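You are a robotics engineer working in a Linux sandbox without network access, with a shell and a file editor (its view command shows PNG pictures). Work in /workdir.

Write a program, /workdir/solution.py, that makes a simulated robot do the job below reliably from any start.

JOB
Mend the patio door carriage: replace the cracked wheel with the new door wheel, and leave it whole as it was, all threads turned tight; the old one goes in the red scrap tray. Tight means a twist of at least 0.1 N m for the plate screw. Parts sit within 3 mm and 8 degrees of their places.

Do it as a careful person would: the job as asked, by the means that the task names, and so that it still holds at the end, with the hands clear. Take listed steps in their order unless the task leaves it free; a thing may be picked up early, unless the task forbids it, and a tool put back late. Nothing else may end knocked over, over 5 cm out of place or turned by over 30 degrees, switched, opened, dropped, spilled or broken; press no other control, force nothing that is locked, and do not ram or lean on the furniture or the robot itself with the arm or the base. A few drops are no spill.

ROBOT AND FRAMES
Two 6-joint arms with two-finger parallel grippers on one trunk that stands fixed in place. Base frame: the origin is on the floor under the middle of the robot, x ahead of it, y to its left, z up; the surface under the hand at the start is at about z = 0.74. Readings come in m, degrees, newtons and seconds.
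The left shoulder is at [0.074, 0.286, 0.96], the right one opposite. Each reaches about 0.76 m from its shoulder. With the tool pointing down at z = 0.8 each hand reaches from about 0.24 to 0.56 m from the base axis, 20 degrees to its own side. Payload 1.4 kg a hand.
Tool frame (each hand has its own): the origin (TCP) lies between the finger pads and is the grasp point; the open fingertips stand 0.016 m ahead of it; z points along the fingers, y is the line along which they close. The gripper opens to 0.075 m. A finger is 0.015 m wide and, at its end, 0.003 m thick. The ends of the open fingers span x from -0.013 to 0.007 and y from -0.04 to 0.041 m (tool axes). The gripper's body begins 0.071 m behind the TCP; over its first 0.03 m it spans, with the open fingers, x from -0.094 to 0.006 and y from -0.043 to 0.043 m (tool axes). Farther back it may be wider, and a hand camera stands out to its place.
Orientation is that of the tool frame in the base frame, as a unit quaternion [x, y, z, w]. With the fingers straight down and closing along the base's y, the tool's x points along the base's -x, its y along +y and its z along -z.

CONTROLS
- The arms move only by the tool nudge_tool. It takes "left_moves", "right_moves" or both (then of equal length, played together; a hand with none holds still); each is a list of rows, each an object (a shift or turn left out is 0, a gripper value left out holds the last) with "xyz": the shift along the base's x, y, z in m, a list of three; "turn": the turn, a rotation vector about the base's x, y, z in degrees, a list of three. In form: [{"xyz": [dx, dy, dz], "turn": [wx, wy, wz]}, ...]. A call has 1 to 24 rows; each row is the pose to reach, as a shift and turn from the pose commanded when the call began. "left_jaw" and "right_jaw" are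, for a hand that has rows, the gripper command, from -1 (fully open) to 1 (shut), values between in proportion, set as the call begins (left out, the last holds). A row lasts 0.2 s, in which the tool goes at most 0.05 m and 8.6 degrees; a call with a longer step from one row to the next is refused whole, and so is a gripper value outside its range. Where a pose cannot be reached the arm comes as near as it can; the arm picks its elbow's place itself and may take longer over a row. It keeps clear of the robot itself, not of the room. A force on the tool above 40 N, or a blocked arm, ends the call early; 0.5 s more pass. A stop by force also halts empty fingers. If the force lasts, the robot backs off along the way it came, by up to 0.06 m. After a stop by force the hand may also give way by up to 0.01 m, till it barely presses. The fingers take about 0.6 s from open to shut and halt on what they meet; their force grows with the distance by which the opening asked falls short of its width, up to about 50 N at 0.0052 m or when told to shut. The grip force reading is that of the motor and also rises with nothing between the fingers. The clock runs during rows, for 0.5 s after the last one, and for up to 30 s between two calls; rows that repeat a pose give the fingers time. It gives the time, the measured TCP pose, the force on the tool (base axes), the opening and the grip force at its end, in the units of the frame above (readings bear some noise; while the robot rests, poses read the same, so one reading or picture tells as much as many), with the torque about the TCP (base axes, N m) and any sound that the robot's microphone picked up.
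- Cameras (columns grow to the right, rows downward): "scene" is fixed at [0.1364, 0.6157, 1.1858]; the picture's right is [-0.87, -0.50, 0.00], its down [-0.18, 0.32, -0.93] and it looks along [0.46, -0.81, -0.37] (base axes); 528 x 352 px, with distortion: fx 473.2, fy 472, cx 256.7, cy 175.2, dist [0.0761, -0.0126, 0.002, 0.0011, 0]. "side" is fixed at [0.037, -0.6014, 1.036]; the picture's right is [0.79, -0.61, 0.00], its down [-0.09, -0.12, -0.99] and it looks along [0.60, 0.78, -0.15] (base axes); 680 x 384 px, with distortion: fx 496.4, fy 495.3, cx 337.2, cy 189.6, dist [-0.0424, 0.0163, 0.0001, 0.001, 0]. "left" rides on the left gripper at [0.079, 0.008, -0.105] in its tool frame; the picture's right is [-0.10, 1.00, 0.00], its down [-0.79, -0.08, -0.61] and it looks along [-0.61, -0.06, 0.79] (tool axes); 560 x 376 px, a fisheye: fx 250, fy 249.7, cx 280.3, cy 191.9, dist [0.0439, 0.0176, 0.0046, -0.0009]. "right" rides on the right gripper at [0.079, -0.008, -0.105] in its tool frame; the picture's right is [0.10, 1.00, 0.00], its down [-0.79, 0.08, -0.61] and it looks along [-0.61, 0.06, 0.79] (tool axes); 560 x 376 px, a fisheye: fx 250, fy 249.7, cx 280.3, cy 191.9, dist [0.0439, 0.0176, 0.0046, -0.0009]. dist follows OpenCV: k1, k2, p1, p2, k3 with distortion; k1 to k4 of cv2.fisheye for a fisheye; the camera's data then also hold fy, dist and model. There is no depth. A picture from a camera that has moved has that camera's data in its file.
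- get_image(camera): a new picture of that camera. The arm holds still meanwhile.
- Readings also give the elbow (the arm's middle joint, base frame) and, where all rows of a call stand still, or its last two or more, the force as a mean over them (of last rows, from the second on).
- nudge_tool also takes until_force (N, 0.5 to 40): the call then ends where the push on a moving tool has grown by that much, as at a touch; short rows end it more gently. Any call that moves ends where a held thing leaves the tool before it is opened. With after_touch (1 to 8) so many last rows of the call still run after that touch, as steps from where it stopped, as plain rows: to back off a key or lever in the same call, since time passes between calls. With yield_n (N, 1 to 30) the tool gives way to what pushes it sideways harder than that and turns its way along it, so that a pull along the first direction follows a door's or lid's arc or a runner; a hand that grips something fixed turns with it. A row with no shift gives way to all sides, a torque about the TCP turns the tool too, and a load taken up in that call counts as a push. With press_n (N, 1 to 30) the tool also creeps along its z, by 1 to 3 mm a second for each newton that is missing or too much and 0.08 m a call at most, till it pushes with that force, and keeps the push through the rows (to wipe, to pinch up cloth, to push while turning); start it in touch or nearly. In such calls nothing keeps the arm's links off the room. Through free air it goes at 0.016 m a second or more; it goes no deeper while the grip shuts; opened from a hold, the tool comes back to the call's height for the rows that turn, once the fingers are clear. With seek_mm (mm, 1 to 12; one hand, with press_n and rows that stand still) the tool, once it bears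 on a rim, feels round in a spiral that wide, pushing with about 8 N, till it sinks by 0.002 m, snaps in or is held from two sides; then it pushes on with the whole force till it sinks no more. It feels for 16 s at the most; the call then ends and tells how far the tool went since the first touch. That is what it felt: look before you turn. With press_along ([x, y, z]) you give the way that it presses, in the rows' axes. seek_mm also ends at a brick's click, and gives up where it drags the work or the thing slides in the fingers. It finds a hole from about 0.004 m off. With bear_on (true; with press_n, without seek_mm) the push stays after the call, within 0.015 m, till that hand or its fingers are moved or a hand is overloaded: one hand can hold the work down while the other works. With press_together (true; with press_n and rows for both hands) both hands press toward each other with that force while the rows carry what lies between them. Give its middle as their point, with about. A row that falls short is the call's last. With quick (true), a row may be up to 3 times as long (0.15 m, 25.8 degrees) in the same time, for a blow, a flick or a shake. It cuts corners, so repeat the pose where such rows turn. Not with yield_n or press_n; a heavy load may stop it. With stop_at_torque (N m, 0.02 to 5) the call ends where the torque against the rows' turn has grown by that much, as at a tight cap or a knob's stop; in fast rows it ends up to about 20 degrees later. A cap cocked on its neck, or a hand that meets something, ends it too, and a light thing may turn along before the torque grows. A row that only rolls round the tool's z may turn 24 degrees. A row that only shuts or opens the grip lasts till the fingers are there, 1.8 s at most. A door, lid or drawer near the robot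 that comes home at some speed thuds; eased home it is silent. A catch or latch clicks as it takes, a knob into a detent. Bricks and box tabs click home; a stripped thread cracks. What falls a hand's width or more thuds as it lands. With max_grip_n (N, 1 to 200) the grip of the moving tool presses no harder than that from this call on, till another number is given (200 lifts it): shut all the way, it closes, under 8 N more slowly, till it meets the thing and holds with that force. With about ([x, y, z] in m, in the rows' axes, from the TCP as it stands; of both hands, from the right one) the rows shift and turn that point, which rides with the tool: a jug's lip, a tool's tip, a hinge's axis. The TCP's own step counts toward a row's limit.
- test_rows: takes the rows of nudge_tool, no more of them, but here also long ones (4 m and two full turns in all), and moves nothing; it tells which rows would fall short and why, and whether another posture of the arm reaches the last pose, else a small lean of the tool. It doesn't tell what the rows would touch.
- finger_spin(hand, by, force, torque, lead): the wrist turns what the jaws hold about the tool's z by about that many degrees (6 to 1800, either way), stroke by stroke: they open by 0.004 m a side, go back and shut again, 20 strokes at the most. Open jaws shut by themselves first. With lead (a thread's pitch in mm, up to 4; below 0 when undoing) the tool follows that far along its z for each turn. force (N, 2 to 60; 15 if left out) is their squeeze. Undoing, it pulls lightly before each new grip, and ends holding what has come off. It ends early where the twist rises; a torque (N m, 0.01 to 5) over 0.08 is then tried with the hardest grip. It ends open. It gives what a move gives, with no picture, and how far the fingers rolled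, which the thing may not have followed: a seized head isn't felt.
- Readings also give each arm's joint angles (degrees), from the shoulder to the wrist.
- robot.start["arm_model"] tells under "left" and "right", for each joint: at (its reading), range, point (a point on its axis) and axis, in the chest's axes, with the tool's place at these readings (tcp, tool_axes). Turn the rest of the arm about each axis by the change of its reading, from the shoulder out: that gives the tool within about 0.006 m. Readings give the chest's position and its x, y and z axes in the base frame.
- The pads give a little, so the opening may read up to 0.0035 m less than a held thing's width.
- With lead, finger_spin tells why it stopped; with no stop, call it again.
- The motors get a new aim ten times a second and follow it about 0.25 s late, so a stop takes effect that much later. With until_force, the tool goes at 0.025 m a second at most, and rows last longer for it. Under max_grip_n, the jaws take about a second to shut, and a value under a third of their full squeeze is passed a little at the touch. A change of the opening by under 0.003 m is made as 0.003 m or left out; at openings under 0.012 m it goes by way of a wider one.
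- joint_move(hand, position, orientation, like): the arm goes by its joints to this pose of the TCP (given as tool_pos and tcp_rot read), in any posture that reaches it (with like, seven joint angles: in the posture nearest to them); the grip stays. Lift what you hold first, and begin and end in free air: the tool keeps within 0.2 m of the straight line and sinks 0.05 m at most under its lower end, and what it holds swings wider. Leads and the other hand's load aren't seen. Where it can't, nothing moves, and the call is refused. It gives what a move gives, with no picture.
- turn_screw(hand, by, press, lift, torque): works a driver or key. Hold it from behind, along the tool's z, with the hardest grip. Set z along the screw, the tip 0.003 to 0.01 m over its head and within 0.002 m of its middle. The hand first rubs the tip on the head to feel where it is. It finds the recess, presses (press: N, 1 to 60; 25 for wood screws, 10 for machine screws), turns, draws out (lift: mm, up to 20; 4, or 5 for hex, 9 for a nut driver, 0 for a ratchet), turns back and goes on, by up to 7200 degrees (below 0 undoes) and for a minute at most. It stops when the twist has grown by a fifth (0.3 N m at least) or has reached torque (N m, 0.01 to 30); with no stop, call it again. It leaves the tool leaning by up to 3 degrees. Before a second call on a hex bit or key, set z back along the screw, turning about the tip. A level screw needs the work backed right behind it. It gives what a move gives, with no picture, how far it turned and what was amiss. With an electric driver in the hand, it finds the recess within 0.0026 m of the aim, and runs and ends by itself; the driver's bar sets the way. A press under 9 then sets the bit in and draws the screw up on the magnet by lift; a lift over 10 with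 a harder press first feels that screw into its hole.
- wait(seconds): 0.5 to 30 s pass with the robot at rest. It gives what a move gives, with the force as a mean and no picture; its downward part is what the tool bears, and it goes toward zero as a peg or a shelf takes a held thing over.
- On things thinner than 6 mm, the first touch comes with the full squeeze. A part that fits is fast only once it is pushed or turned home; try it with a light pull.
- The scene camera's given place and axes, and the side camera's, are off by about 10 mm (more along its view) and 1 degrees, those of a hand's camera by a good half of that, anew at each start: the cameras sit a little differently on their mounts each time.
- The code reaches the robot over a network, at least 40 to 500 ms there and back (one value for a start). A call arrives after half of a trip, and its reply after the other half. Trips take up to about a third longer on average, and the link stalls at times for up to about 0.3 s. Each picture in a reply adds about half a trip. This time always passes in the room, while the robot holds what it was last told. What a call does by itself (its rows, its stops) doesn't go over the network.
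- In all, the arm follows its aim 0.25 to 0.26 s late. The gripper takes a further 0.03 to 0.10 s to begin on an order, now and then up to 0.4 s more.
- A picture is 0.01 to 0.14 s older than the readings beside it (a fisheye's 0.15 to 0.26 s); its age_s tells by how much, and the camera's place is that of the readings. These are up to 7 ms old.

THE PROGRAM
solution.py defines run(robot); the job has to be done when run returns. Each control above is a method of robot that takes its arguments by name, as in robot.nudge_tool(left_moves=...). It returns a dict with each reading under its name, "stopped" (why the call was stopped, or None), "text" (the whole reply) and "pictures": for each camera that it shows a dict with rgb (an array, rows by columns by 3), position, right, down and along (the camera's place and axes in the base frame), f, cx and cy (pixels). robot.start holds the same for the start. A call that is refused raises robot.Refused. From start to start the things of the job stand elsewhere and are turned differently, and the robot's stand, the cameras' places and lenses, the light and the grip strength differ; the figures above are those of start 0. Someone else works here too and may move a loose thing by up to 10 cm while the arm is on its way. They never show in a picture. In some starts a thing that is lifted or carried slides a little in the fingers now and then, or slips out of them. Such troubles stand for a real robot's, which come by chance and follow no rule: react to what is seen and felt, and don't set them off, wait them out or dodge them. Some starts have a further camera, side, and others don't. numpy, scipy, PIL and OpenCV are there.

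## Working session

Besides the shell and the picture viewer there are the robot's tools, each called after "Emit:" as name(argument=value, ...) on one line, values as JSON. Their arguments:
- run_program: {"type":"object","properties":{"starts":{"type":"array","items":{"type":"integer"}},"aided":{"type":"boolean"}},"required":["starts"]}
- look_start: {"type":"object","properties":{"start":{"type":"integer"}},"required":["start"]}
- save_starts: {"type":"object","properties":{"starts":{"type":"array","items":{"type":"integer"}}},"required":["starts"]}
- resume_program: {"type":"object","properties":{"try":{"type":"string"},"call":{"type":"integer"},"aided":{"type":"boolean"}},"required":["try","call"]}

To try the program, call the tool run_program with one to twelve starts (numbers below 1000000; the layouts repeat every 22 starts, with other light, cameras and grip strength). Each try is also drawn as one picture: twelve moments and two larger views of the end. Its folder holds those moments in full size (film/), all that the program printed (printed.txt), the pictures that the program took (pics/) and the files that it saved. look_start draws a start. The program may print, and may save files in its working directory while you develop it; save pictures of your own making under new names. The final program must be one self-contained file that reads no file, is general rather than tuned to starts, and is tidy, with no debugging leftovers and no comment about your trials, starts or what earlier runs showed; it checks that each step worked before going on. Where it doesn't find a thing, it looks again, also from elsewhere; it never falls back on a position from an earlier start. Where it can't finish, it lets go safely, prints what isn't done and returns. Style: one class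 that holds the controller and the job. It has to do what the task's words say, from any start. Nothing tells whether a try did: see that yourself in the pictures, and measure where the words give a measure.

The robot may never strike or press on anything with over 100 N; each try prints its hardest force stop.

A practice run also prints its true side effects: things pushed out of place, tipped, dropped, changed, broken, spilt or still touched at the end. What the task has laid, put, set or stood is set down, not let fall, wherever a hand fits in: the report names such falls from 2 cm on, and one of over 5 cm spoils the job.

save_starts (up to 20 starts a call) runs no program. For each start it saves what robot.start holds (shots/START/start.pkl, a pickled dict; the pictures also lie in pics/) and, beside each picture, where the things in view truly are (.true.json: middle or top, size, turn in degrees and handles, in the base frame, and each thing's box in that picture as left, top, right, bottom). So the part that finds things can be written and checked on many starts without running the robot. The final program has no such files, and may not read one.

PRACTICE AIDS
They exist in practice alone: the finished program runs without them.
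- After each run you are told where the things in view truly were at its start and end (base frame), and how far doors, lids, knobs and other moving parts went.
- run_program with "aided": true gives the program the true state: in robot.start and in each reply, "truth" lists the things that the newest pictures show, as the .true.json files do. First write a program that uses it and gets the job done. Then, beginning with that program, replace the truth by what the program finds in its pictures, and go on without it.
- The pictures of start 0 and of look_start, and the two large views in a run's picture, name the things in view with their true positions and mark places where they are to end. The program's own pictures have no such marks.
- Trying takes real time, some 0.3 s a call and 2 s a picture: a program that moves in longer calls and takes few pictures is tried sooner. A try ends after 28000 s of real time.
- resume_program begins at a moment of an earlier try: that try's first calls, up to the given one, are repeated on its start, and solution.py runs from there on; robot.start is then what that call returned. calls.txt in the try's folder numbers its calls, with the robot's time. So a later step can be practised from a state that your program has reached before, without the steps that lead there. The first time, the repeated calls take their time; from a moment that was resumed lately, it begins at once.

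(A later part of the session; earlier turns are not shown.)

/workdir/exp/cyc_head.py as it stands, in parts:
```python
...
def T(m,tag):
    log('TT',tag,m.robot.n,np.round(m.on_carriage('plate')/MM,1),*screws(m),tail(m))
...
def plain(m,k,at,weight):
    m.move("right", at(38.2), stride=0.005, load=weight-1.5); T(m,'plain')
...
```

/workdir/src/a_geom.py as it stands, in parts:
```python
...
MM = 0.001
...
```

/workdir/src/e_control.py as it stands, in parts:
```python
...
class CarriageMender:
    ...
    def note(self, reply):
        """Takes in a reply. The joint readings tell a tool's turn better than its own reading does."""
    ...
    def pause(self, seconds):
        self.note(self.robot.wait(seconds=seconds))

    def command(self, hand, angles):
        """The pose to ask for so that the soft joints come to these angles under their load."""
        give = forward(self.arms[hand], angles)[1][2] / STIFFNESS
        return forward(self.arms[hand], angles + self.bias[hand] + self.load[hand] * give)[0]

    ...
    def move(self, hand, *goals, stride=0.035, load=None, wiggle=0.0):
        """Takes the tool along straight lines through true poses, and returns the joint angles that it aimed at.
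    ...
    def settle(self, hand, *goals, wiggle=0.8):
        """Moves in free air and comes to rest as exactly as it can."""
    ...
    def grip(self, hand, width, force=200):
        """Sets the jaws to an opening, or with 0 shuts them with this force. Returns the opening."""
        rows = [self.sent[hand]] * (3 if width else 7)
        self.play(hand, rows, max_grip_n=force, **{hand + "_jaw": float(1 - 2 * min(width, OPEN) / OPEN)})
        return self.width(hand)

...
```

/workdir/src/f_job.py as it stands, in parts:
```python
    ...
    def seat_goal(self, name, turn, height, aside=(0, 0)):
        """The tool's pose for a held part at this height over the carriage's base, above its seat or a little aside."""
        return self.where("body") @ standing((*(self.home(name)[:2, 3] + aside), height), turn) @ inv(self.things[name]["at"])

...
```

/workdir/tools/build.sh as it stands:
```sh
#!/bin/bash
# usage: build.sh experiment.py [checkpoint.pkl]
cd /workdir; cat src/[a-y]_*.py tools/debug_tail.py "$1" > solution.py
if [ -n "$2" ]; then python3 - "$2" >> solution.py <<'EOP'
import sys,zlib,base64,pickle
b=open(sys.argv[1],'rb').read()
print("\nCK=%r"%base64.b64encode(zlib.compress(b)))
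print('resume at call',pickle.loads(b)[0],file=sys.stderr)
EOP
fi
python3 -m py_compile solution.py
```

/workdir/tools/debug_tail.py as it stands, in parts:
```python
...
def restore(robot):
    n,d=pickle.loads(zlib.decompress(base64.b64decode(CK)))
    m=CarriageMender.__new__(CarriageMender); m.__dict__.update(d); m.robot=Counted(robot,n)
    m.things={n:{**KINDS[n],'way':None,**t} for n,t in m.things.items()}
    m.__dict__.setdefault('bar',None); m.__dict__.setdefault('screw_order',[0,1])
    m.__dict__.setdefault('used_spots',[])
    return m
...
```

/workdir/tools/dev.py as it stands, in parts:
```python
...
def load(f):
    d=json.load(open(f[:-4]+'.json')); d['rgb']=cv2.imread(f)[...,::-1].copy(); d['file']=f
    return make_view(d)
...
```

```bash
cd /workdir && grep -A1 "creep\|^TT\|^SUM" runs/055_start40/log.txt | grep -v "^--\|play" | sed -e 's/door wheel[^|]*|//g; s/ wheel [^|]*|//g; s/er ring[^|]*|//g' | cut -c1-220 | head -120
```

```text
>>    creep [0.5, 0.1, 0.9, 0.1, -0.0, -0.1]  plate@[0.5, 0.1, 49.9] 
      T r  r  e plate [0, 0, 59] 0 | e screw [1, 93, 53] 0 | e screw [1, -95, 54] 0 | d ge body [0, 0, 27] 0 | ap tray [131, 148, 14] 0 | r shaft [108, -201, 6] 12046.2 | l block [109, -201, 35] 0 | bar [115, -201, 108] 
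>>    creep [-0.0, 0.3, 0.6, 0.0, 0.0, -0.1]  plate@[-0.0, 0.3, 48.6] 
      T r  r  e plate [0, 0, 58] 0 | e screw [1, 93, 52] 0 | e screw [0, -95, 52] 0 | d ge body [0, 0, 27] 0 | ap tray [131, 148, 14] 0 | r shaft [108, -201, 6] 12046.2 | l block [109, -201, 35] 0 | bar [115, -201, 108] 
>>    creep [-0.8, 0.2, 0.7, 0.0, 0.1, -0.0]  plate@[-0.8, 0.2, 47.7] 
      T r  r  e plate [-1, -1, 57] 0 | e screw [0, 93, 51] 0 | e screw [0, -95, 51] 0 | d ge body [0, 0, 27] 0 | ap tray [131, 148, 14] 0 | r shaft [108, -201, 6] 12046.2 | l block [109, -201, 35] 0 | bar [115, -201, 108
>>    creep [0.5, 0.5, 1.1, 0.1, -0.3, -0.0]  plate@[0.6, 0.5, 47.1] 
      T r  r  e plate [0, 0, 57] 0 | e screw [1, 93, 51] 0 | e screw [1, -95, 50] 0 | d ge body [0, 0, 27] 0 | ap tray [131, 148, 14] 0 | r shaft [108, -201, 6] 12046.2 | l block [109, -201, 35] 0 | bar [115, -201, 108] 
>>    creep [-0.2, -0.1, -0.2, 0.1, -0.3, -0.1]  plate@[-0.1, -0.1, 44.8] 
      T r  r  e plate [0, 0, 55] 0 | e screw [1, 93, 49] 0 | e screw [0, -95, 49] 0 | d ge body [0, 0, 27] 0 | ap tray [131, 148, 14] 0 | r shaft [108, -201, 6] 12046.2 | l block [109, -201, 35] 0 | bar [115, -201, 108] 
>>    creep [-0.6, -0.8, -0.6, -0.1, 0.2, 0.2]  plate@[-0.7, -0.8, 43.4] 
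      T r  r  e plate [-1, -1, 53] 0 | e screw [0, 93, 47] 0 | e screw [1, -96, 47] 0 | d ge body [0, 0, 27] 0 | ap tray [131, 148, 14] 0 | r shaft [108, -201, 6] 12046.2 | l block [109, -201, 35] 0 | bar [115, -201, 108
>>    creep [-0.5, 0.3, 0.3, -0.1, 0.1, 0.3]  plate@[-0.6, 0.3, 43.3] 
      T r  r  e plate [0, -1, 53] 0 | e screw [0, 94, 47] 0 | e screw [1, -96, 47] 0 | d ge body [0, 0, 27] 0 | ap tray [131, 148, 14] 0 | r shaft [108, -201, 6] 12046.2 | l block [109, -201, 35] 0 | bar [115, -201, 108]
>>    creep [-0.2, -0.3, -1.1, -0.1, -0.1, 0.0]  plate@[-0.2, -0.3, 40.9] 
      T r  r  e plate [0, -1, 51] 0 | e screw [0, 94, 46] 0 | e screw [0, -94, 46] 0 | d ge body [0, 0, 27] 0 | ap tray [131, 148, 14] 0 | r shaft [108, -201, 6] 12046.2 | l block [109, -201, 35] 0 | bar [115, -201, 108]
>>    creep [0.0, -0.4, -0.3, 0.0, 0.0, -0.0]  plate@[-0.0, -0.3, 40.7] 
      T r  r  e plate [0, -1, 51] 0 | e screw [0, 94, 46] 0 | e screw [0, -94, 46] 0 | d ge body [0, 0, 27] 0 | ap tray [131, 148, 14] 0 | r shaft [108, -201, 6] 12046.2 | l block [109, -201, 35] 0 | bar [115, -201, 108]
>>    creep [0.0, -0.4, 0.7, 0.0, 0.0, -0.0]  plate@[-0.0, -0.3, 40.7] 
      T r  r  e plate [0, -1, 51] 0 | e screw [0, 94, 46] 0 | e screw [0, -94, 46] 0 | d ge body [0, 0, 27] 0 | ap tray [131, 148, 14] 0 | r shaft [108, -201, 6] 12046.2 | l block [109, -201, 35] 0 | bar [115, -201, 108]
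TT crept 262 [-0.  -0.3 40.7] [[0, -1, 51, 0]] [[0, 94, 46, 0], [0, -94, 46, 0]] 
TT plain 263 [-1.  -0.  38.5] [[-1, -1, 48, 0]] [[0, 94, 46, 0], [0, -94, 46, 0]] 
TT up 266 [-0.1 -0.3 50.9] [[0, -1, 60, 0]] [[0, 93, 54, 0], [0, -95, 54, 0]] 
>>    creep [-0.3, 0.2, 1.7, 0.0, 0.0, 0.0]  plate@[-0.3, 0.2, 50.7] 
      T r  r  e plate [0, -1, 60] 0 | e screw [0, 93, 54] 0 | e screw [0, -95, 54] 0 | d ge body [0, 0, 27] 0 | ap tray [131, 148, 14] 0 | r shaft [108, -201, 6] 12046.2 | l block [109, -201, 35] 0 | bar [115, -201, 108]
>>    creep [1.1, 0.2, 2.3, 0.1, -0.2, -0.1]  plate@[1.2, 0.2, 50.3] 
      T r  r  e plate [1, -1, 60] 0 | e screw [1, 94, 54] 0 | e screw [1, -94, 54] 0 | d ge body [0, 0, 27] 0 | ap tray [131, 148, 14] 0 | r shaft [108, -201, 6] 12046.2 | l block [109, -201, 35] 0 | bar [115, -201, 108]
>>    creep [0.4, -0.5, 0.4, 0.1, -0.2, -0.1]  plate@[0.5, -0.5, 47.4] 
      T r  r  e plate [0, -1, 57] 0 | e screw [1, 93, 51] 0 | e screw [0, -95, 51] 0 | d ge body [0, 0, 27] 0 | ap tray [131, 148, 14] 0 | r shaft [108, -201, 6] 12046.2 | l block [109, -201, 35] 0 | bar [115, -201, 108]
>>    creep [-1.0, -1.2, -0.9, 0.1, -0.1, -0.1]  plate@[-1.0, -1.1, 45.1] 
      T r  r  e plate [-1, -1, 55] 0 | e screw [-1, 93, 49] 0 | e screw [-1, -95, 49] 0 | d ge body [0, 0, 27] 0 | ap tray [131, 148, 14] 0 | r shaft [108, -201, 6] 12046.2 | l block [109, -201, 35] 0 | bar [115, -201, 1
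>>    creep [-0.7, -0.4, -0.1, -0.2, 0.3, 0.0]  plate@[-0.8, -0.4, 44.9] 
      T r  r  e plate [0, -1, 54] 0 | e screw [0, 93, 48] 0 | e screw [0, -95, 49] 0 | d ge body [0, 0, 27] 0 | ap tray [131, 148, 14] 0 | r shaft [108, -201, 6] 12046.2 | l block [109, -201, 35] 0 | bar [115, -201, 108]
>>    creep [1.3, 0.8, 0.6, -0.0, -0.1, 0.0]  plate@[1.3, 0.8, 44.6] 
      T r  r  e plate [2, -1, 54] 0 | e screw [2, 94, 48] 0 | e screw [2, -94, 48] 0 | d ge body [0, 0, 27] 0 | ap tray [131, 148, 14] 0 | r shaft [108, -201, 6] 12046.2 | l block [109, -201, 35] 0 | bar [115, -201, 108]
>>    creep [-0.4, 0.1, -1.9, 0.1, 0.0, 0.0]  plate@[-0.4, 0.1, 41.1] 
      T r  r  e plate [0, -1, 50] 0 | e screw [0, 94, 46] 0 | e screw [0, -94, 46] 0 | d ge body [0, 0, 27] 0 | ap tray [131, 148, 14] 0 | r shaft [108, -201, 6] 12046.2 | l block [109, -201, 35] 0 | bar [115, -201, 108]
>>    creep [-0.3, -0.3, -0.9, 0.1, 0.0, -0.0]  plate@[-0.3, -0.2, 41.1] 
      T r  r  e plate [0, -1, 50] 0 | e screw [0, 94, 46] 0 | e screw [0, -94, 46] 0 | d ge body [0, 0, 27] 0 | ap tray [131, 148, 14] 0 | r shaft [108, -201, 6] 12046.2 | l block [109, -201, 35] 0 | bar [115, -201, 108]
>>    creep [-0.3, -0.2, 0.0, 0.0, 0.1, 0.0]  plate@[-0.4, -0.1, 41.0] 
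      T r  r  e plate [0, -1, 50] 0 | e screw [0, 94, 46] 0 | e screw [0, -94, 46] 0 | d ge body [0, 0, 27] 0 | ap tray [131, 148, 14] 0 | r shaft [108, -201, 6] 12046.2 | l block [109, -201, 35] 0 | bar [115, -201, 108]
>>    creep [0.1, 0.1, 0.7, 0.1, 0.0, 0.0]  plate@[0.1, 0.1, 40.7] 
      T r  r  e plate [0, -1, 50] 0 | e screw [0, 94, 46] 0 | e screw [0, -94, 46] 0 | d ge body [0, 0, 27] 0 | ap tray [131, 148, 14] 0 | r shaft [108, -201, 6] 12046.2 | l block [109, -201, 35] 0 | bar [115, -201, 108]
TT crept 276 [ 0.1  0.1 40.7] [[0, -1, 50, 0]] [[0, 94, 46, 0], [0, -94, 46, 0]] 
TT plain 277 [-0.6  0.2 38.2] [[0, -1, 48, 0]] [[0, 94, 46, 0], [0, -94, 46, 0]] 
TT up 278 [ 0.3 -0.6 51.5] [[0, -1, 61, 0]] [[1, 94, 54, 0], [1, -94, 55, 0]] 
>>    creep [0.6, -0.1, 1.3, -0.1, -0.3, -0.1]  plate@[0.8, -0.2, 50.3] 
      T r  r  e plate [1, 0, 60] 1 | e screw [1, 95, 53] 1 | e screw [1, -93, 54] 1 | d ge body [0, 0, 27] 0 | ap tray [131, 149, 14] 0 | r shaft [108, -200, 6] 12046.2 | l block [109, -200, 35] 0 | bar [115, -200, 108] 
>>    creep [-0.6, -0.0, 0.7, 0.1, 0.2, -0.1]  plate@[-0.7, 0.0, 48.7] 
      T r  r  e plate [-1, 1, 59] 0 | e screw [0, 95, 53] 0 | e screw [-1, -93, 53] 0 | d ge body [0, 0, 27] 0 | ap tray [131, 149, 14] 0 | r shaft [108, -200, 6] 12046.2 | l block [109, -200, 35] 0 | bar [115, -200, 108
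>>    creep [0.5, 1.7, 0.3, 0.1, -0.3, 0.3]  plate@[0.8, 1.7, 47.3] 
      T r  r  e plate [1, 1, 57] 1 | e screw [1, 96, 51] 1 | e screw [2, -92, 51] 1 | d ge body [0, 0, 27] 0 | ap tray [131, 149, 14] 0 | r shaft [108, -200, 6] 12046.2 | l block [109, -200, 35] 0 | bar [115, -200, 108] 
>>    creep [0.3, -0.2, 1.0, 0.0, 0.0, 0.1]  plate@[0.3, -0.2, 47.0] 
      T r  r  e plate [0, 1, 57] 0 | e screw [0, 95, 51] 0 | e screw [1, -93, 51] 0 | d ge body [0, 0, 27] 0 | ap tray [131, 149, 14] 0 | r shaft [108, -200, 6] 12046.2 | l block [109, -200, 35] 0 | bar [115, -200, 108] 
>>    creep [0.4, -0.1, 1.9, 0.1, -0.1, 0.1]  plate@[0.4, -0.1, 46.9] 
      T r  r  e plate [0, 1, 57] 0 | e screw [0, 95, 51] 0 | e screw [1, -93, 51] 0 | d ge body [0, 0, 27] 0 | ap tray [131, 149, 14] 0 | r shaft [108, -200, 6] 12046.2 | l block [109, -200, 35] 0 | bar [115, -200, 108] 
>>    creep [-0.2, -0.2, -1.1, -0.1, 0.2, -0.1]  plate@[-0.3, -0.2, 42.9] 
      T r  r  e plate [0, 0, 53] 0 | e screw [0, 93, 47] 0 | e screw [0, -95, 47] 0 | d ge body [0, 0, 27] 0 | ap tray [131, 148, 14] 0 | r shaft [108, -201, 6] 12046.2 | l block [109, -201, 35] 0 | bar [115, -201, 108] 
>>    creep [-0.2, -0.2, -0.1, -0.1, 0.2, -0.1]  plate@[-0.3, -0.2, 42.9] 
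      T r  r  e plate [0, 0, 53] 0 | e screw [0, 93, 47] 0 | e screw [0, -95, 47] 0 | d ge body [0, 0, 27] 0 | ap tray [131, 148, 14] 0 | r shaft [108, -201, 6] 12046.2 | l block [109, -201, 35] 0 | bar [115, -201, 108] 
>>    creep [-0.3, -0.3, -0.6, 0.1, 0.1, -0.1]  plate@[-0.3, -0.3, 41.4] 
      T r  r  e plate [0, 0, 51] 0 | e screw [0, 94, 46] 0 | e screw [0, -94, 46] 0 | d ge body [0, 0, 27] 0 | ap tray [131, 148, 14] 0 | r shaft [108, -201, 6] 12046.2 | l block [109, -201, 35] 0 | bar [115, -201, 108] 
>>    creep [0.4, 0.0, -1.5, 0.1, -0.1, -0.1]  plate@[0.5, 0.1, 39.5] 
      T r  r  e plate [0, 0, 49] 0 | e screw [0, 94, 46] 0 | e screw [0, -94, 46] 0 | d ge body [0, 0, 27] 0 | ap tray [131, 148, 14] 0 | r shaft [108, -201, 6] 12046.2 | l block [109, -201, 35] 0 | bar [115, -201, 108] 
>>    creep [-0.9, 1.1, -0.2, -0.0, 0.1, 0.0]  plate@[-0.9, 1.1, 39.8] 
      T r  r  e plate [0, 0, 50] 0 | e screw [0, 94, 46] 0 | e screw [0, -94, 46] 0 | d ge body [0, 0, 27] 0 | ap tray [131, 148, 14] 0 | r shaft [108, -201, 6] 12046.2 | l block [109, -201, 35] 0 | bar [115, -201, 108] 
TT crept 288 [-0.9  1.1 39.8] [[0, 0, 50, 0]] [[0, 94, 46, 0], [0, -94, 46, 0]] 
TT plain 289 [-0.7  0.2 38.2] [[-1, -1, 48, 0]] [[0, 94, 46, 0], [0, -94, 46, 0]] 
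TT up 292 [ 0.2 -0.5 49.9] [[0, -2, 59, 0]] [[1, 93, 53, 0], [1, -95, 53, 0]] 
>>    creep [1.6, -0.5, 2.6, 0.2, -0.2, -0.1]  plate@[1.7, -0.5, 51.6] 
      T r  r  e plate [2, -1, 62] 0 | e screw [2, 94, 56] 0 | e screw [2, -94, 55] 0 | d ge body [0, 0, 27] 0 | ap tray [131, 148, 14] 0 | r shaft [108, -201, 6] 12046.2 | l block [109, -201, 35] 0 | bar [115, -201, 108]
>>    creep [1.9, 1.6, 3.3, 0.1, -0.4, -0.0]  plate@[2.2, 1.5, 51.4] 
      T r  r  e plate [3, 0, 61] 1 | e screw [3, 94, 55] 1 | e screw [3, -94, 55] 1 | d ge body [0, 0, 27] 0 | ap tray [131, 148, 14] 0 | r shaft [108, -201, 6] 12046.2 | l block [109, -201, 35] 0 | bar [115, -201, 108] 
>>    creep [-0.7, -0.2, -0.3, -0.1, -0.0, 0.1]  plate@[-0.7, -0.2, 46.7] 
      T r  r  e plate [0, -2, 57] 0 | e screw [0, 93, 50] 0 | e screw [0, -95, 51] 0 | d ge body [0, 0, 27] 0 | ap tray [131, 148, 14] 0 | r shaft [108, -201, 6] 12046.2 | l block [109, -201, 35] 0 | bar [115, -201, 108]
>>    creep [-1.0, -0.5, -0.6, -0.1, 0.1, 0.1]  plate@[-1.0, -0.5, 45.4] 
      T r  r  e plate [-1, -2, 55] 0 | e screw [-1, 93, 49] 0 | e screw [0, -95, 49] 0 | d ge body [0, 0, 27] 0 | ap tray [131, 148, 14] 0 | r shaft [108, -201, 6] 12046.2 | l block [109, -201, 35] 0 | bar [115, -201, 10
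>>    creep [-0.5, -0.5, 0.3, -0.0, 0.1, 0.1]  plate@[-0.6, -0.5, 45.3] 
      T r  r  e plate [0, -1, 55] 0 | e screw [0, 93, 49] 0 | e screw [0, -95, 49] 0 | d ge body [0, 0, 27] 0 | ap tray [131, 148, 14] 0 | r shaft [108, -201, 6] 12046.2 | l block [109, -201, 35] 0 | bar [115, -201, 108]
>>    creep [-0.7, -0.7, -1.2, -0.0, 0.2, 0.1]  plate@[-0.8, -0.6, 42.8] 
      T r  r  e plate [-1, -1, 53] 0 | e screw [0, 94, 46] 0 | e screw [-1, -94, 47] 0 | d ge body [0, 0, 27] 0 | ap tray [131, 148, 14] 0 | r shaft [108, -201, 6] 12046.2 | l block [109, -201, 35] 0 | bar [115, -201, 10
>>    creep [-0.5, -0.5, -3.2, -0.1, 0.5, 0.1]  plate@[-0.7, -0.5, 39.8] 
      T r  r  e plate [-1, -1, 49] 0 | e screw [0, 94, 46] 0 | e screw [0, -94, 46] 0 | d ge body [0, 0, 27] 0 | ap tray [131, 148, 14] 0 | r shaft [108, -201, 6] 12046.2 | l block [109, -201, 35] 0 | bar [115, -201, 108
>>    creep [0.3, -0.0, -1.8, 0.1, 0.2, -0.2]  plate@[0.2, 0.0, 40.2] 
      T r  r  e plate [0, -1, 49] 0 | e screw [0, 94, 46] 0 | e screw [0, -94, 46] 0 | d ge body [0, 0, 27] 0 | ap tray [131, 148, 14] 0 | r shaft [108, -201, 6] 12046.2 | l block [109, -201, 35] 0 | bar [115, -201, 108]
>>    creep [-0.1, 0.5, -1.3, -0.1, -0.0, -0.1]  plate@[-0.1, 0.5, 39.7] 
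      T r  r  e plate [0, -1, 49] 0 | e screw [0, 94, 46] 0 | e screw [0, -94, 46] 0 | d ge body [0, 0, 27] 0 | ap tray [131, 148, 14] 0 | r shaft [108, -201, 6] 12046.2 | l block [109, -201, 35] 0 | bar [115, -201, 108]
>>    creep [0.2, 0.0, -0.3, 0.0, -0.2, -0.2]  plate@[0.3, 0.0, 39.7] 
      T r  r  e plate [0, -1, 49] 0 | e screw [0, 94, 46] 0 | e screw [0, -94, 46] 0 | d ge body [0, 0, 27] 0 | ap tray [131, 148, 14] 0 | r shaft [108, -201, 6] 12046.2 | l block [109, -201, 35] 0 | bar [115, -201, 108]
TT crept 302 [ 0.3  0.  39.7] [[0, -1, 49, 0]] [[0, 94, 46, 0], [0, -94, 46, 0]] 
TT plain 303 [-0.5  0.3 38.1] [[0, -1, 48, 0]] [[0, 94, 46, 0], [0, -94, 46, 0]] 
TT up 308 [-0.2 -0.2 49.8] [[0, -1, 59, 0]] [[0, 94, 53, 0], [0, -94, 53, 0]] 
>>    creep [-0.1, -0.1, 0.8, -0.1, -0.1, -0.1]  plate@[-0.1, -0.2, 49.8] 
      T r  r  e plate [0, -1, 59] 0 | e screw [1, 94, 53] 0 | e screw [0, -94, 53] 0 | d ge body [0, 0, 27] 0 | ap tray [131, 148, 14] 0 | r shaft [108, -201, 6] 12046.2 | l block [109, -201, 35] 0 | bar [115, -201, 108]
>>    creep [0.9, 0.0, 1.1, 0.2, -0.3, -0.2]  plate@[1.0, 0.1, 49.1] 
      T r  r  e plate [1, 0, 59] 1 | e screw [2, 94, 53] 1 | e screw [1, -94, 53] 1 | d ge body [0, 0, 27] 0 | ap tray [131, 148, 14] 0 | r shaft [108, -201, 6] 12046.2 | l block [109, -201, 35] 0 | bar [115, -201, 108] 
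>>    creep [0.5, 0.1, 1.0, 0.0, -0.2, 0.1]  plate@[0.6, 0.0, 48.0] 
      T r  r  e plate [1, -1, 58] 0 | e screw [1, 94, 52] 0 | e screw [1, -94, 52] 0 | d ge body [0, 0, 27] 0 | ap tray [131, 148, 14] 0 | r shaft [108, -201, 6] 12046.2 | l block [109, -201, 35] 0 | bar [115, -201, 108]
>>    creep [0.8, 0.5, 1.8, 0.1, -0.3, 0.1]  plate@[0.9, 0.5, 47.8] 
      T r  r  e plate [1, 0, 58] 0 | e screw [1, 94, 51] 0 | e screw [2, -94, 52] 0 | d ge body [0, 0, 27] 0 | ap tray [131, 148, 14] 0 | r shaft [108, -201, 6] 12046.2 | l block [109, -201, 35] 0 | bar [115, -201, 108] 
>>    creep [-0.0, 0.3, 1.0, -0.0, 0.2, 0.1]  plate@[-0.1, 0.3, 46.0] 
      T r  r  e plate [0, -1, 56] 0 | e screw [0, 94, 49] 0 | e screw [1, -94, 50] 0 | d ge body [0, 0, 27] 0 | ap tray [131, 148, 14] 0 | r shaft [108, -201, 6] 12046.2 | l block [109, -201, 35] 0 | bar [115, -201, 108]
>>    creep [-0.3, -0.1, -1.3, -0.2, 0.0, 0.0]  plate@[-0.3, -0.2, 42.7] 
      T r  r  e plate [0, -1, 52] 1 | e screw [0, 94, 46] 0 | e screw [4, -92, 47] 2 | d ge body [0, 0, 27] 0 | ap tray [131, 148, 14] 0 | r shaft [108, -201, 6] 12046.2 | l block [109, -201, 35] 0 | bar [115, -201, 108]
>>    creep [-0.3, -0.2, -0.3, -0.2, 0.1, 0.0]  plate@[-0.3, -0.2, 42.7] 
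      T r  r  e plate [0, -1, 52] 1 | e screw [0, 94, 46] 0 | e screw [4, -91, 48] 1 | d ge body [0, 0, 27] 0 | ap tray [131, 148, 14] 0 | r shaft [108, -201, 6] 12046.2 | l block [109, -201, 35] 0 | bar [115, -201, 108]
>>    creep [-0.1, -0.4, 0.4, -0.1, 0.1, 0.0]  plate@[-0.1, -0.4, 42.4] 
      T r  r  e plate [0, -1, 52] 1 | e screw [0, 94, 46] 0 | e screw [4, -91, 47] 1 | d ge body [0, 0, 27] 0 | ap tray [131, 148, 14] 0 | r shaft [108, -201, 6] 12046.2 | l block [109, -201, 35] 0 | bar [115, -201, 108]
>>    creep [0.1, -0.2, 0.5, -0.2, 0.0, 0.0]  plate@[0.1, -0.3, 41.5] 
      T r  r  e plate [0, -1, 52] 1 | e screw [0, 94, 46] 0 | e screw [5, -92, 47] 1 | d ge body [0, 0, 27] 0 | ap tray [131, 148, 14] 0 | r shaft [108, -201, 6] 12046.2 | l block [109, -201, 35] 0 | bar [115, -201, 108]
>>    creep [0.2, 0.1, 0.8, 0.0, -0.2, 0.0]  plate@[0.3, 0.1, 40.8] 
      T r  r  e plate [0, -1, 51] 1 | e screw [0, 94, 46] 0 | e screw [5, -91, 47] 1 | d ge body [0, 0, 27] 0 | ap tray [131, 148, 14] 0 | r shaft [108, -201, 6] 12046.2 | l block [109, -201, 35] 0 | bar [115, -201, 108]
TT crept 318 [ 0.3  0.1 40.8] [[0, -1, 51, 1]] [[0, 94, 46, 0], [5, -91, 47, 1]] 
SUM BAD at 4 (([[0, -1, 59, 0]], [[0, 94, 53, 0], [0, -94, 53, 0]]), array([-0.2, -0.2, 49.8])) ([[0, -1, 51, 1]], [[0, 94, 46, 0], [5, -91, 47, 1]])
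SUM good descents 4
```

```bash
cd /workdir && tail -3 runs/055_start40/calls.txt | cut -c1-200; cat tools/seat_stats.py | head -30; cat exp/cyc_head.py > exp/e28.py; cat >> exp/e28.py <<'EOF'
def run(robot):
    m=restore(robot); m.note(robot.start); m.sent['right']=m.command('right',m.angles['right']); m.robot.n=318
    name='plate'; weight=2.7; at=lambda h:m.seat_goal(name,m.turn,h*MM)
    T(m,'start')
    plain(m,0,at,weight)
    m.pause(2); T(m,'waited')
    m.move("right", at(38.2), load=0.0); m.grip('right',0.063); T(m,'released')
    m.pause(2); T(m,'waited')
    m.grip('right',0,40); T(m,'gripped')
    m.move("right", at(55), stride=0.004, load=weight+1); T(m,'lifted')
    m.pause(2); T(m,'waited')
    m.settle("right", at(55)); T(m,'shaken')
    m.settle("right", at(50)); T(m,'shaken')
    plain(m,0,at,weight)
EOF
tools/build.sh exp/e28.py runs/041_start40/ck_hover.pkl
```

```text
316 768.1 s nudge_tool
317 769.8 s nudge_tool
318 771.2 s nudge_tool
import glob,re,sys
for f in sorted(glob.glob('runs/0[2-9]*/log.txt')):
    L=open(f).read().split('\n'); on=False; out=[]
    for i,l in enumerate(L):
        if l.startswith('#####'): on='fit the plate' in l
        if on and re.match(r'>> (over the pin|seeking|pushed|seated)',l) and i+1<len(L) and L[i+1].startswith('      T'):
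            s=re.findall(r'e screw (\[[^]]*\] \S+)',L[i+1]); p=re.findall(r'e plate (\[[^]]*\] \S+)',L[i+1])
            out.append(l.split()[1][:4]+' P'+''.join(p)+' S'+' '.join(s))
    if out: print(f[5:-8]); [print('    ',o) for o in out]resume at call 252
```

Emit:
resume_program(try="runs/055_start40", call=318, aided=true)

```text
start 40: the program ran to its end; ended at 802 s after 11 calls; force stops 0; side effects: bog cover is still touched; picture: runs/056_start40/film.png
truly, at the start (base frame, m): door wheel middle [0.374, -0.301, 0.748], turned 32.0 degrees; door wheel middle [0.484, -0.19, 0.764], turned -90.0 degrees; side plate middle [0.49, -0.15, 0.788], turned -90.0 degrees; plate screw middle [0.49, -0.056, 0.782], turned -90.0 degrees; plate screw middle [0.49, -0.244, 0.782], turned -90.0 degrees; cracked wheel middle [0.484, -0.11, 0.764], turned -90.0 degrees; red scrap tray top [0.621, -0.002, 0.744], turned -3.0 degrees; electric cross screwdriver middle [0.597, -0.351, 0.899], turned -83.0 degrees; carriage body middle [0.49, -0.15, 0.767], turned -90.0 degrees; way bar (green end pushed in: it drives in; red: o middle [0.593, -0.352, 0.848], slid to 0.005 (shut -0.005, open 0.005); electric cross screwdriver shaft middle [0.598, -0.351, 0.795], turned to -0.0 degrees (shut 0.0, open 360.0); tool block middle [0.598, -0.351, 0.775], turned -83.0 degrees; scrap tray middle [0.621, -0.002, 0.754], turned -93.0 degrees
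truly, at the end (base frame, m): door wheel middle [0.483, -0.111, 0.764], turned 40.0 degrees; spacer ring middle [0.484, -0.111, 0.775], turned -90.0 degrees; door wheel middle [0.483, -0.19, 0.764], turned -90.0 degrees; spacer ring middle [0.483, -0.191, 0.775], turned -90.0 degrees; side plate middle [0.489, -0.151, 0.788], turned -90.0 degrees; plate screw middle [0.49, -0.056, 0.786], turned 91.0 degrees; plate screw middle [0.49, -0.244, 0.786], turned 169.0 degrees; cracked wheel middle [0.622, -0.002, 0.752], turned -73.0 degrees; red scrap tray top [0.621, -0.002, 0.744], turned -3.0 degrees; carriage body middle [0.49, -0.15, 0.767], turned -90.0 degrees; scrap tray middle [0.621, -0.002, 0.754], turned -93.0 degrees; electric cross screwdriver shaft middle [0.599, -0.351, 0.795], turned to 12046.2 degrees (shut 0.0, open 360.0); tool block middle [0.599, -0.351, 0.775], turned -82.0 degrees; way bar (green end pushed in: it drives in; red: o middle [0.605, -0.351, 0.848], slid to -0.005 (shut -0.005, open 0.005); electric cross screwdriver middle [0.601, -0.351, 0.899], turned -83.0 degrees; leaflet middle [0.806, -0.099, 0.873], turned -92.0 degrees
truly, parts that move: way bar (green end pushed in: it drives in; red: o slides from -5 (shut) to 5 (open) mm: 5 at the start, -5 to 5 on the way, -5 at the end; electric cross screwdriver shaft turns from 0 (shut) to 360 (open) degrees: -0 at the start, -0 to 12046.2 on the way, 12046.2 at the end
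```

```bash
cd /workdir && grep "^TT" runs/056_start40/log.txt; python3 tools/seat_stats.py | awk '/^0/{n=$0} /seek|push|seat/{ if ($0 ~ /S.*\[(-?[3-9]|-?[0-9][0-9]),/ || $0 ~ /\] [0-9][0-9]/ ) print n, $0}' | head -70
```

```text
TT start 318 [ 0.3  0.  40.7] [[0, -1, 51, 1]] [[0, 94, 46, 0], [5, -91, 47, 1]] 
TT plain 319 [-0.5  1.  39.3] [[0, 0, 50, 1]] [[0, 94, 46, 0], [4, -91, 47, 1]] 
TT waited 320 [-0.5  1.2 39.4] [[-1, 0, 50, 2]] [[0, 94, 46, 0], [4, -91, 47, 2]] 
TT released 322 [-0.9  2.  38.9] [[-1, 0, 48, 0]] [[0, 94, 46, 0], [4, -91, 47, 0]] 
TT waited 323 [-0.8  2.  38.8] [[-1, 0, 48, 0]] [[0, 94, 46, 0], [3, -91, 47, 0]] 
TT gripped 324 [-1.   1.7 38.8] [[-1, 0, 48, 0]] [[0, 94, 46, 0], [0, -94, 46, 19]] 
TT lifted 325 [-1.3  0.8 44. ] [[-1, 0, 52, 0]] [[0, 94, 46, 0], [-1, -95, 46, 0]] 
TT waited 326 [-1.3  0.6 44.9] [[-1, 0, 52, 0]] [[-1, 93, 46, 0], [-1, -95, 46, 0]] 
TT shaken 327 [ 0.9  1.5 52.2] [[1, 1, 60, 1]] [[2, 95, 55, 1], [1, -93, 53, 1]] 
TT shaken 328 [ 1.5  1.3 51.9] [[2, 0, 61, 1]] [[2, 94, 55, 1], [3, -94, 54, 1]] 
TT plain 329 [-1.   1.3 39. ] [[-1, -1, 48, 0]] [[0, 94, 46, 0], [0, -94, 46, 0]] 
024_start0      push P[4, 0, 55] 1 S[5, 95, 49] 1 [5, -93, 48] 1
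024_start0      push P[4, 0, 55] 1 S[4, 95, 49] 1 [5, -93, 49] 1
024_start0      push P[2, 0, 55] 1 S[3, 95, 49] 1 [4, -93, 48] 1
024_start0      push P[0, -1, 50] 1 S[4, 97, 47] 2 [0, -94, 46] 0
024_start0      push P[0, -1, 50] 1 S[4, 97, 47] 2 [0, -94, 46] 0
024_start0      push P[0, -1, 50] 1 S[4, 97, 47] 2 [0, -94, 46] 0
024_start0      seat P[0, -1, 50] 1 S[4, 97, 47] 1 [0, -94, 46] 0
025_start0      seek P[0, 0, 52] 1 S[4, 98, 47] 1 [0, -94, 46] 0
025_start0      seek P[0, 0, 51] 1 S[4, 98, 47] 2 [0, -94, 46] 0
025_start0      push P[0, 0, 50] 1 S[4, 98, 47] 1 [0, -94, 46] 0
025_start0      push P[0, -1, 50] 1 S[5, 97, 47] 1 [0, -94, 46] 0
025_start0      push P[-1, -1, 49] 1 S[4, 97, 47] 1 [0, -94, 46] 0
025_start0      seat P[-1, 0, 48] 0 S[3, 97, 47] 0 [0, -94, 46] 0
026_start2      seek P[0, 0, 52] 0 S[5, 97, 47] 2 [0, -94, 46] 0
026_start2      seek P[0, 0, 51] 1 S[5, 98, 47] 1 [0, -94, 46] 0
026_start2      push P[0, 0, 50] 1 S[5, 98, 47] 2 [0, -94, 46] 0
026_start2      push P[0, -1, 50] 1 S[4, 97, 47] 2 [0, -94, 46] 0
026_start2      push P[0, -1, 50] 1 S[4, 97, 47] 1 [0, -94, 46] 0
026_start2      seat P[0, 0, 48] 0 S[5, 97, 47] 0 [0, -94, 46] 0
031_start11      seek P[1, 0, 52] 1 S[5, 98, 47] 1 [0, -94, 46] 0
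031_start11      seek P[0, 0, 51] 1 S[5, 98, 47] 1 [0, -94, 46] 0
031_start11      push P[0, 0, 50] 1 S[5, 98, 47] 1 [0, -94, 46] 0
031_start11      push P[0, 0, 50] 1 S[4, 98, 47] 2 [0, -94, 46] 0
031_start11      push P[0, -1, 50] 1 S[4, 97, 47] 2 [0, -94, 46] 0
031_start11      seat P[0, 0, 48] 0 S[4, 97, 47] 0 [0, -94, 46] 0
031_start16      seek P[1, 0, 52] 1 S[6, 97, 47] 1 [0, -94, 46] 0
031_start16      push P[1, 0, 50] 1 S[6, 98, 47] 2 [0, -94, 46] 0
031_start16      push P[1, 0, 50] 1 S[6, 97, 47] 2 [0, -94, 46] 0
031_start16      push P[0, 0, 49] 1 S[5, 97, 47] 0 [0, -94, 46] 0
031_start16      seat P[0, 1, 48] 0 S[4, 99, 47] 1 [0, -94, 46] 0
031_start7      seek P[1, 0, 53] 1 S[0, 94, 46] 0 [8, -94, 48] 1
031_start7      seek P[1, 0, 50] 1 S[0, 94, 46] 0 [10, -91, 47] 2
031_start7      push P[1, 0, 50] 1 S[0, 94, 46] 0 [10, -91, 47] 2
031_start7      push P[0, 1, 50] 1 S[0, 94, 46] 0 [12, -90, 47] 2
031_start7      push P[0, 1, 49] 1 S[0, 94, 46] 0 [11, -90, 47] 2
031_start7      seat P[0, 0, 48] 0 S[0, 94, 46] 0 [12, -90, 47] 0
034_start4      seek P[0, 1, 52] 0 S[4, 98, 47] 1 [0, -94, 46] 0
034_start4      seek P[-1, 1, 51] 1 S[4, 98, 47] 1 [0, -94, 46] 0
034_start4      push P[0, 1, 50] 1 S[5, 98, 47] 1 [0, -94, 46] 0
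034_start4      push P[0, 0, 49] 1 S[6, 98, 47] 2 [0, -94, 46] 0
034_start4      push P[0, 0, 48] 1 S[4, 97, 47] 1 [0, -94, 46] 0
034_start4      seat P[0, 0, 48] 0 S[5, 98, 47] 1 [0, -94, 46] 0
039_start28      seek P[0, 0, 51] 1 S[0, 94, 46] 0 [-7, -100, 53] 74
039_start28      push P[0, 0, 48] 1 S[0, 94, 46] 0 [-8, -100, 50] 74
039_start28      push P[0, 0, 48] 1 S[0, 94, 46] 0 [-8, -100, 50] 74
039_start28      push P[0, 0, 48] 1 S[0, 94, 46] 0 [-8, -100, 50] 74
039_start28      push P[0, 0, 48] 0 S[0, 94, 46] 0 [-7, -100, 50] 74
039_start28      seat P[0, 0, 48] 0 S[0, 94, 46] 0 [-7, -100, 50] 74
039_start30      seek P[1, 0, 52] 1 S[4, 98, 47] 1 [0, -94, 46] 0
039_start30      seek P[1, 0, 51] 1 S[4, 98, 47] 1 [0, -94, 46] 0
039_start30      seek P[0, -1, 52] 1 S[4, 97, 48] 1 [0, -94, 46] 0
039_start30      seek P[0, 0, 50] 1 S[4, 98, 47] 1 [0, -94, 46] 0
039_start30      push P[0, 0, 50] 1 S[5, 98, 47] 2 [0, -94, 46] 0
039_start30      push P[0, 0, 50] 1 S[6, 98, 47] 1 [0, -94, 46] 0
039_start30      push P[0, -1, 49] 1 S[7, 97, 47] 0 [0, -94, 46] 0
039_start30      push P[0, 0, 48] 0 S[4, 97, 47] 5 [0, -94, 46] 0
039_start30      seat P[0, 0, 48] 0 S[1, 95, 46] 24 [0, -94, 46] 0
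039_start40      seek P[0, 0, 54] 0 S[-7, 91, 48] 2 [0, -94, 47] 0
039_start40      seek P[-1, 0, 52] 1 S[-8, 90, 47] 1 [0, -94, 46] 0
039_start40      push P[0, 0, 50] 1 S[-7, 91, 47] 1 [0, -94, 46] 0
039_start40      push P[-1, -1, 50] 1 S[-7, 90, 47] 1 [0, -94, 46] 0
039_start40      push P[-1, -1, 49] 1 S[-9, 90, 47] 1 [0, -94, 46] 0
039_start40      seat P[-1, 0, 48] 0 S[-7, 91, 47] 0 [0, -94, 46] 0
039_start41      seek P[1, 0, 53] 0 S[8, 94, 47] 0 [2, -93, 47] 0
039_start41      seek P[1, 0, 52] 1 S[8, 98, 47] 2 [0, -94, 46] 0
039_start41      push P[0, 1, 50] 1 S[9, 98, 47] 1 [0, -94, 46] 0
039_start41      push P[0, -1, 50] 1 S[9, 97, 47] 2 [0, -94, 46] 0
039_start41      push P[0, -1, 49] 1 S[8, 97, 47] 1 [0, -94, 46] 0
039_start41      push P[0, -1, 48] 0 S[11, 97, 47] 3 [0, -94, 46] 0
039_start41      seat P[0, -1, 48] 0 S[10, 97, 47] 3 [0, -94, 46] 0
```

```bash
cd /workdir && cat exp/cyc_head.py > exp/e28.py; cat >> exp/e28.py <<'EOF'
def run(robot):
    m=restore(robot); m.note(robot.start); m.sent['right']=m.command('right',m.angles['right']); m.robot.n=318
    name='plate'; weight=2.7; at=lambda h:m.seat_goal(name,m.turn,h*MM)
    T(m,'start')
    plain(m,0,at,weight)
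    m.move("right", at(43), stride=0.004, load=weight+1); T(m,'lifted')
    m.pause(2); T(m,'waited')
    m.move("right", at(47), stride=0.004, load=weight+1); T(m,'lifted')
    m.move("right", at(55), stride=0.004, load=weight+1); T(m,'lifted')
    for _ in range(4): m.pause(2); T(m,'waited')
    m.load['right']=weight
    m.settle("right", at(55)); T(m,'shaken')
    m.settle("right", at(55),wiggle=2); T(m,'shaken')
    m.settle("right", at(50)); T(m,'shaken')
    plain(m,0,at,weight)
    m.move("right", at(38.2), load=0.0); m.grip('right',0.063); T(m,'released')
    for _ in range(10): m.pause(2); T(m,'waited')
EOF
tools/build.sh exp/e28.py runs/041_start40/ck_hover.pkl
```

```text
resume at call 252
```

Emit:
resume_program(try="runs/055_start40", call=318, aided=true)

```text
start 40: the program ran to its end; ended at 842 s after 25 calls; force stops 0; side effects: none; picture: runs/057_start40/film.png
truly, at the start (base frame, m): door wheel middle [0.374, -0.301, 0.748], turned 32.0 degrees; door wheel middle [0.484, -0.19, 0.764], turned -90.0 degrees; side plate middle [0.49, -0.15, 0.788], turned -90.0 degrees; plate screw middle [0.49, -0.056, 0.782], turned -90.0 degrees; plate screw middle [0.49, -0.244, 0.782], turned -90.0 degrees; cracked wheel middle [0.484, -0.11, 0.764], turned -90.0 degrees; red scrap tray top [0.621, -0.002, 0.744], turned -3.0 degrees; electric cross screwdriver middle [0.597, -0.351, 0.899], turned -83.0 degrees; carriage body middle [0.49, -0.15, 0.767], turned -90.0 degrees; way bar (green end pushed in: it drives in; red: o middle [0.593, -0.352, 0.848], slid to 0.005 (shut -0.005, open 0.005); electric cross screwdriver shaft middle [0.598, -0.351, 0.795], turned to -0.0 degrees (shut 0.0, open 360.0); tool block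 middle [0.598, -0.351, 0.775], turned -83.0 degrees; scrap tray middle [0.621, -0.002, 0.754], turned -93.0 degrees
truly, at the end (base frame, m): door wheel middle [0.483, -0.111, 0.764], turned 40.0 degrees; door wheel middle [0.483, -0.19, 0.764], turned -90.0 degrees; side plate middle [0.489, -0.151, 0.788], turned -90.0 degrees; plate screw middle [0.49, -0.056, 0.786], turned 60.0 degrees; plate screw middle [0.511, -0.241, 0.788], turned -144.0 degrees; cracked wheel middle [0.622, -0.002, 0.752], turned -73.0 degrees; red scrap tray top [0.621, -0.002, 0.744], turned -3.0 degrees; carriage body middle [0.49, -0.15, 0.767], turned -90.0 degrees; scrap tray middle [0.621, -0.002, 0.754], turned -93.0 degrees; electric cross screwdriver shaft middle [0.599, -0.351, 0.795], turned to 12046.2 degrees (shut 0.0, open 360.0); tool block middle [0.599, -0.351, 0.775], turned -82.0 degrees; way bar (green end pushed in: it drives in; red: o middle [0.605, -0.351, 0.848], slid to -0.005 (shut -0.005, open 0.005); electric cross screwdriver middle [0.601, -0.351, 0.899], turned -83.0 degrees; leaflet middle [0.806, -0.099, 0.873], turned -92.0 degrees
truly, parts that move: way bar (green end pushed in: it drives in; red: o slides from -5 (shut) to 5 (open) mm: 5 at the start, -5 to 5 on the way, -5 at the end; electric cross screwdriver shaft turns from 0 (shut) to 360 (open) degrees: -0 at the start, -0 to 12046.2 on the way, 12046.2 at the end
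```

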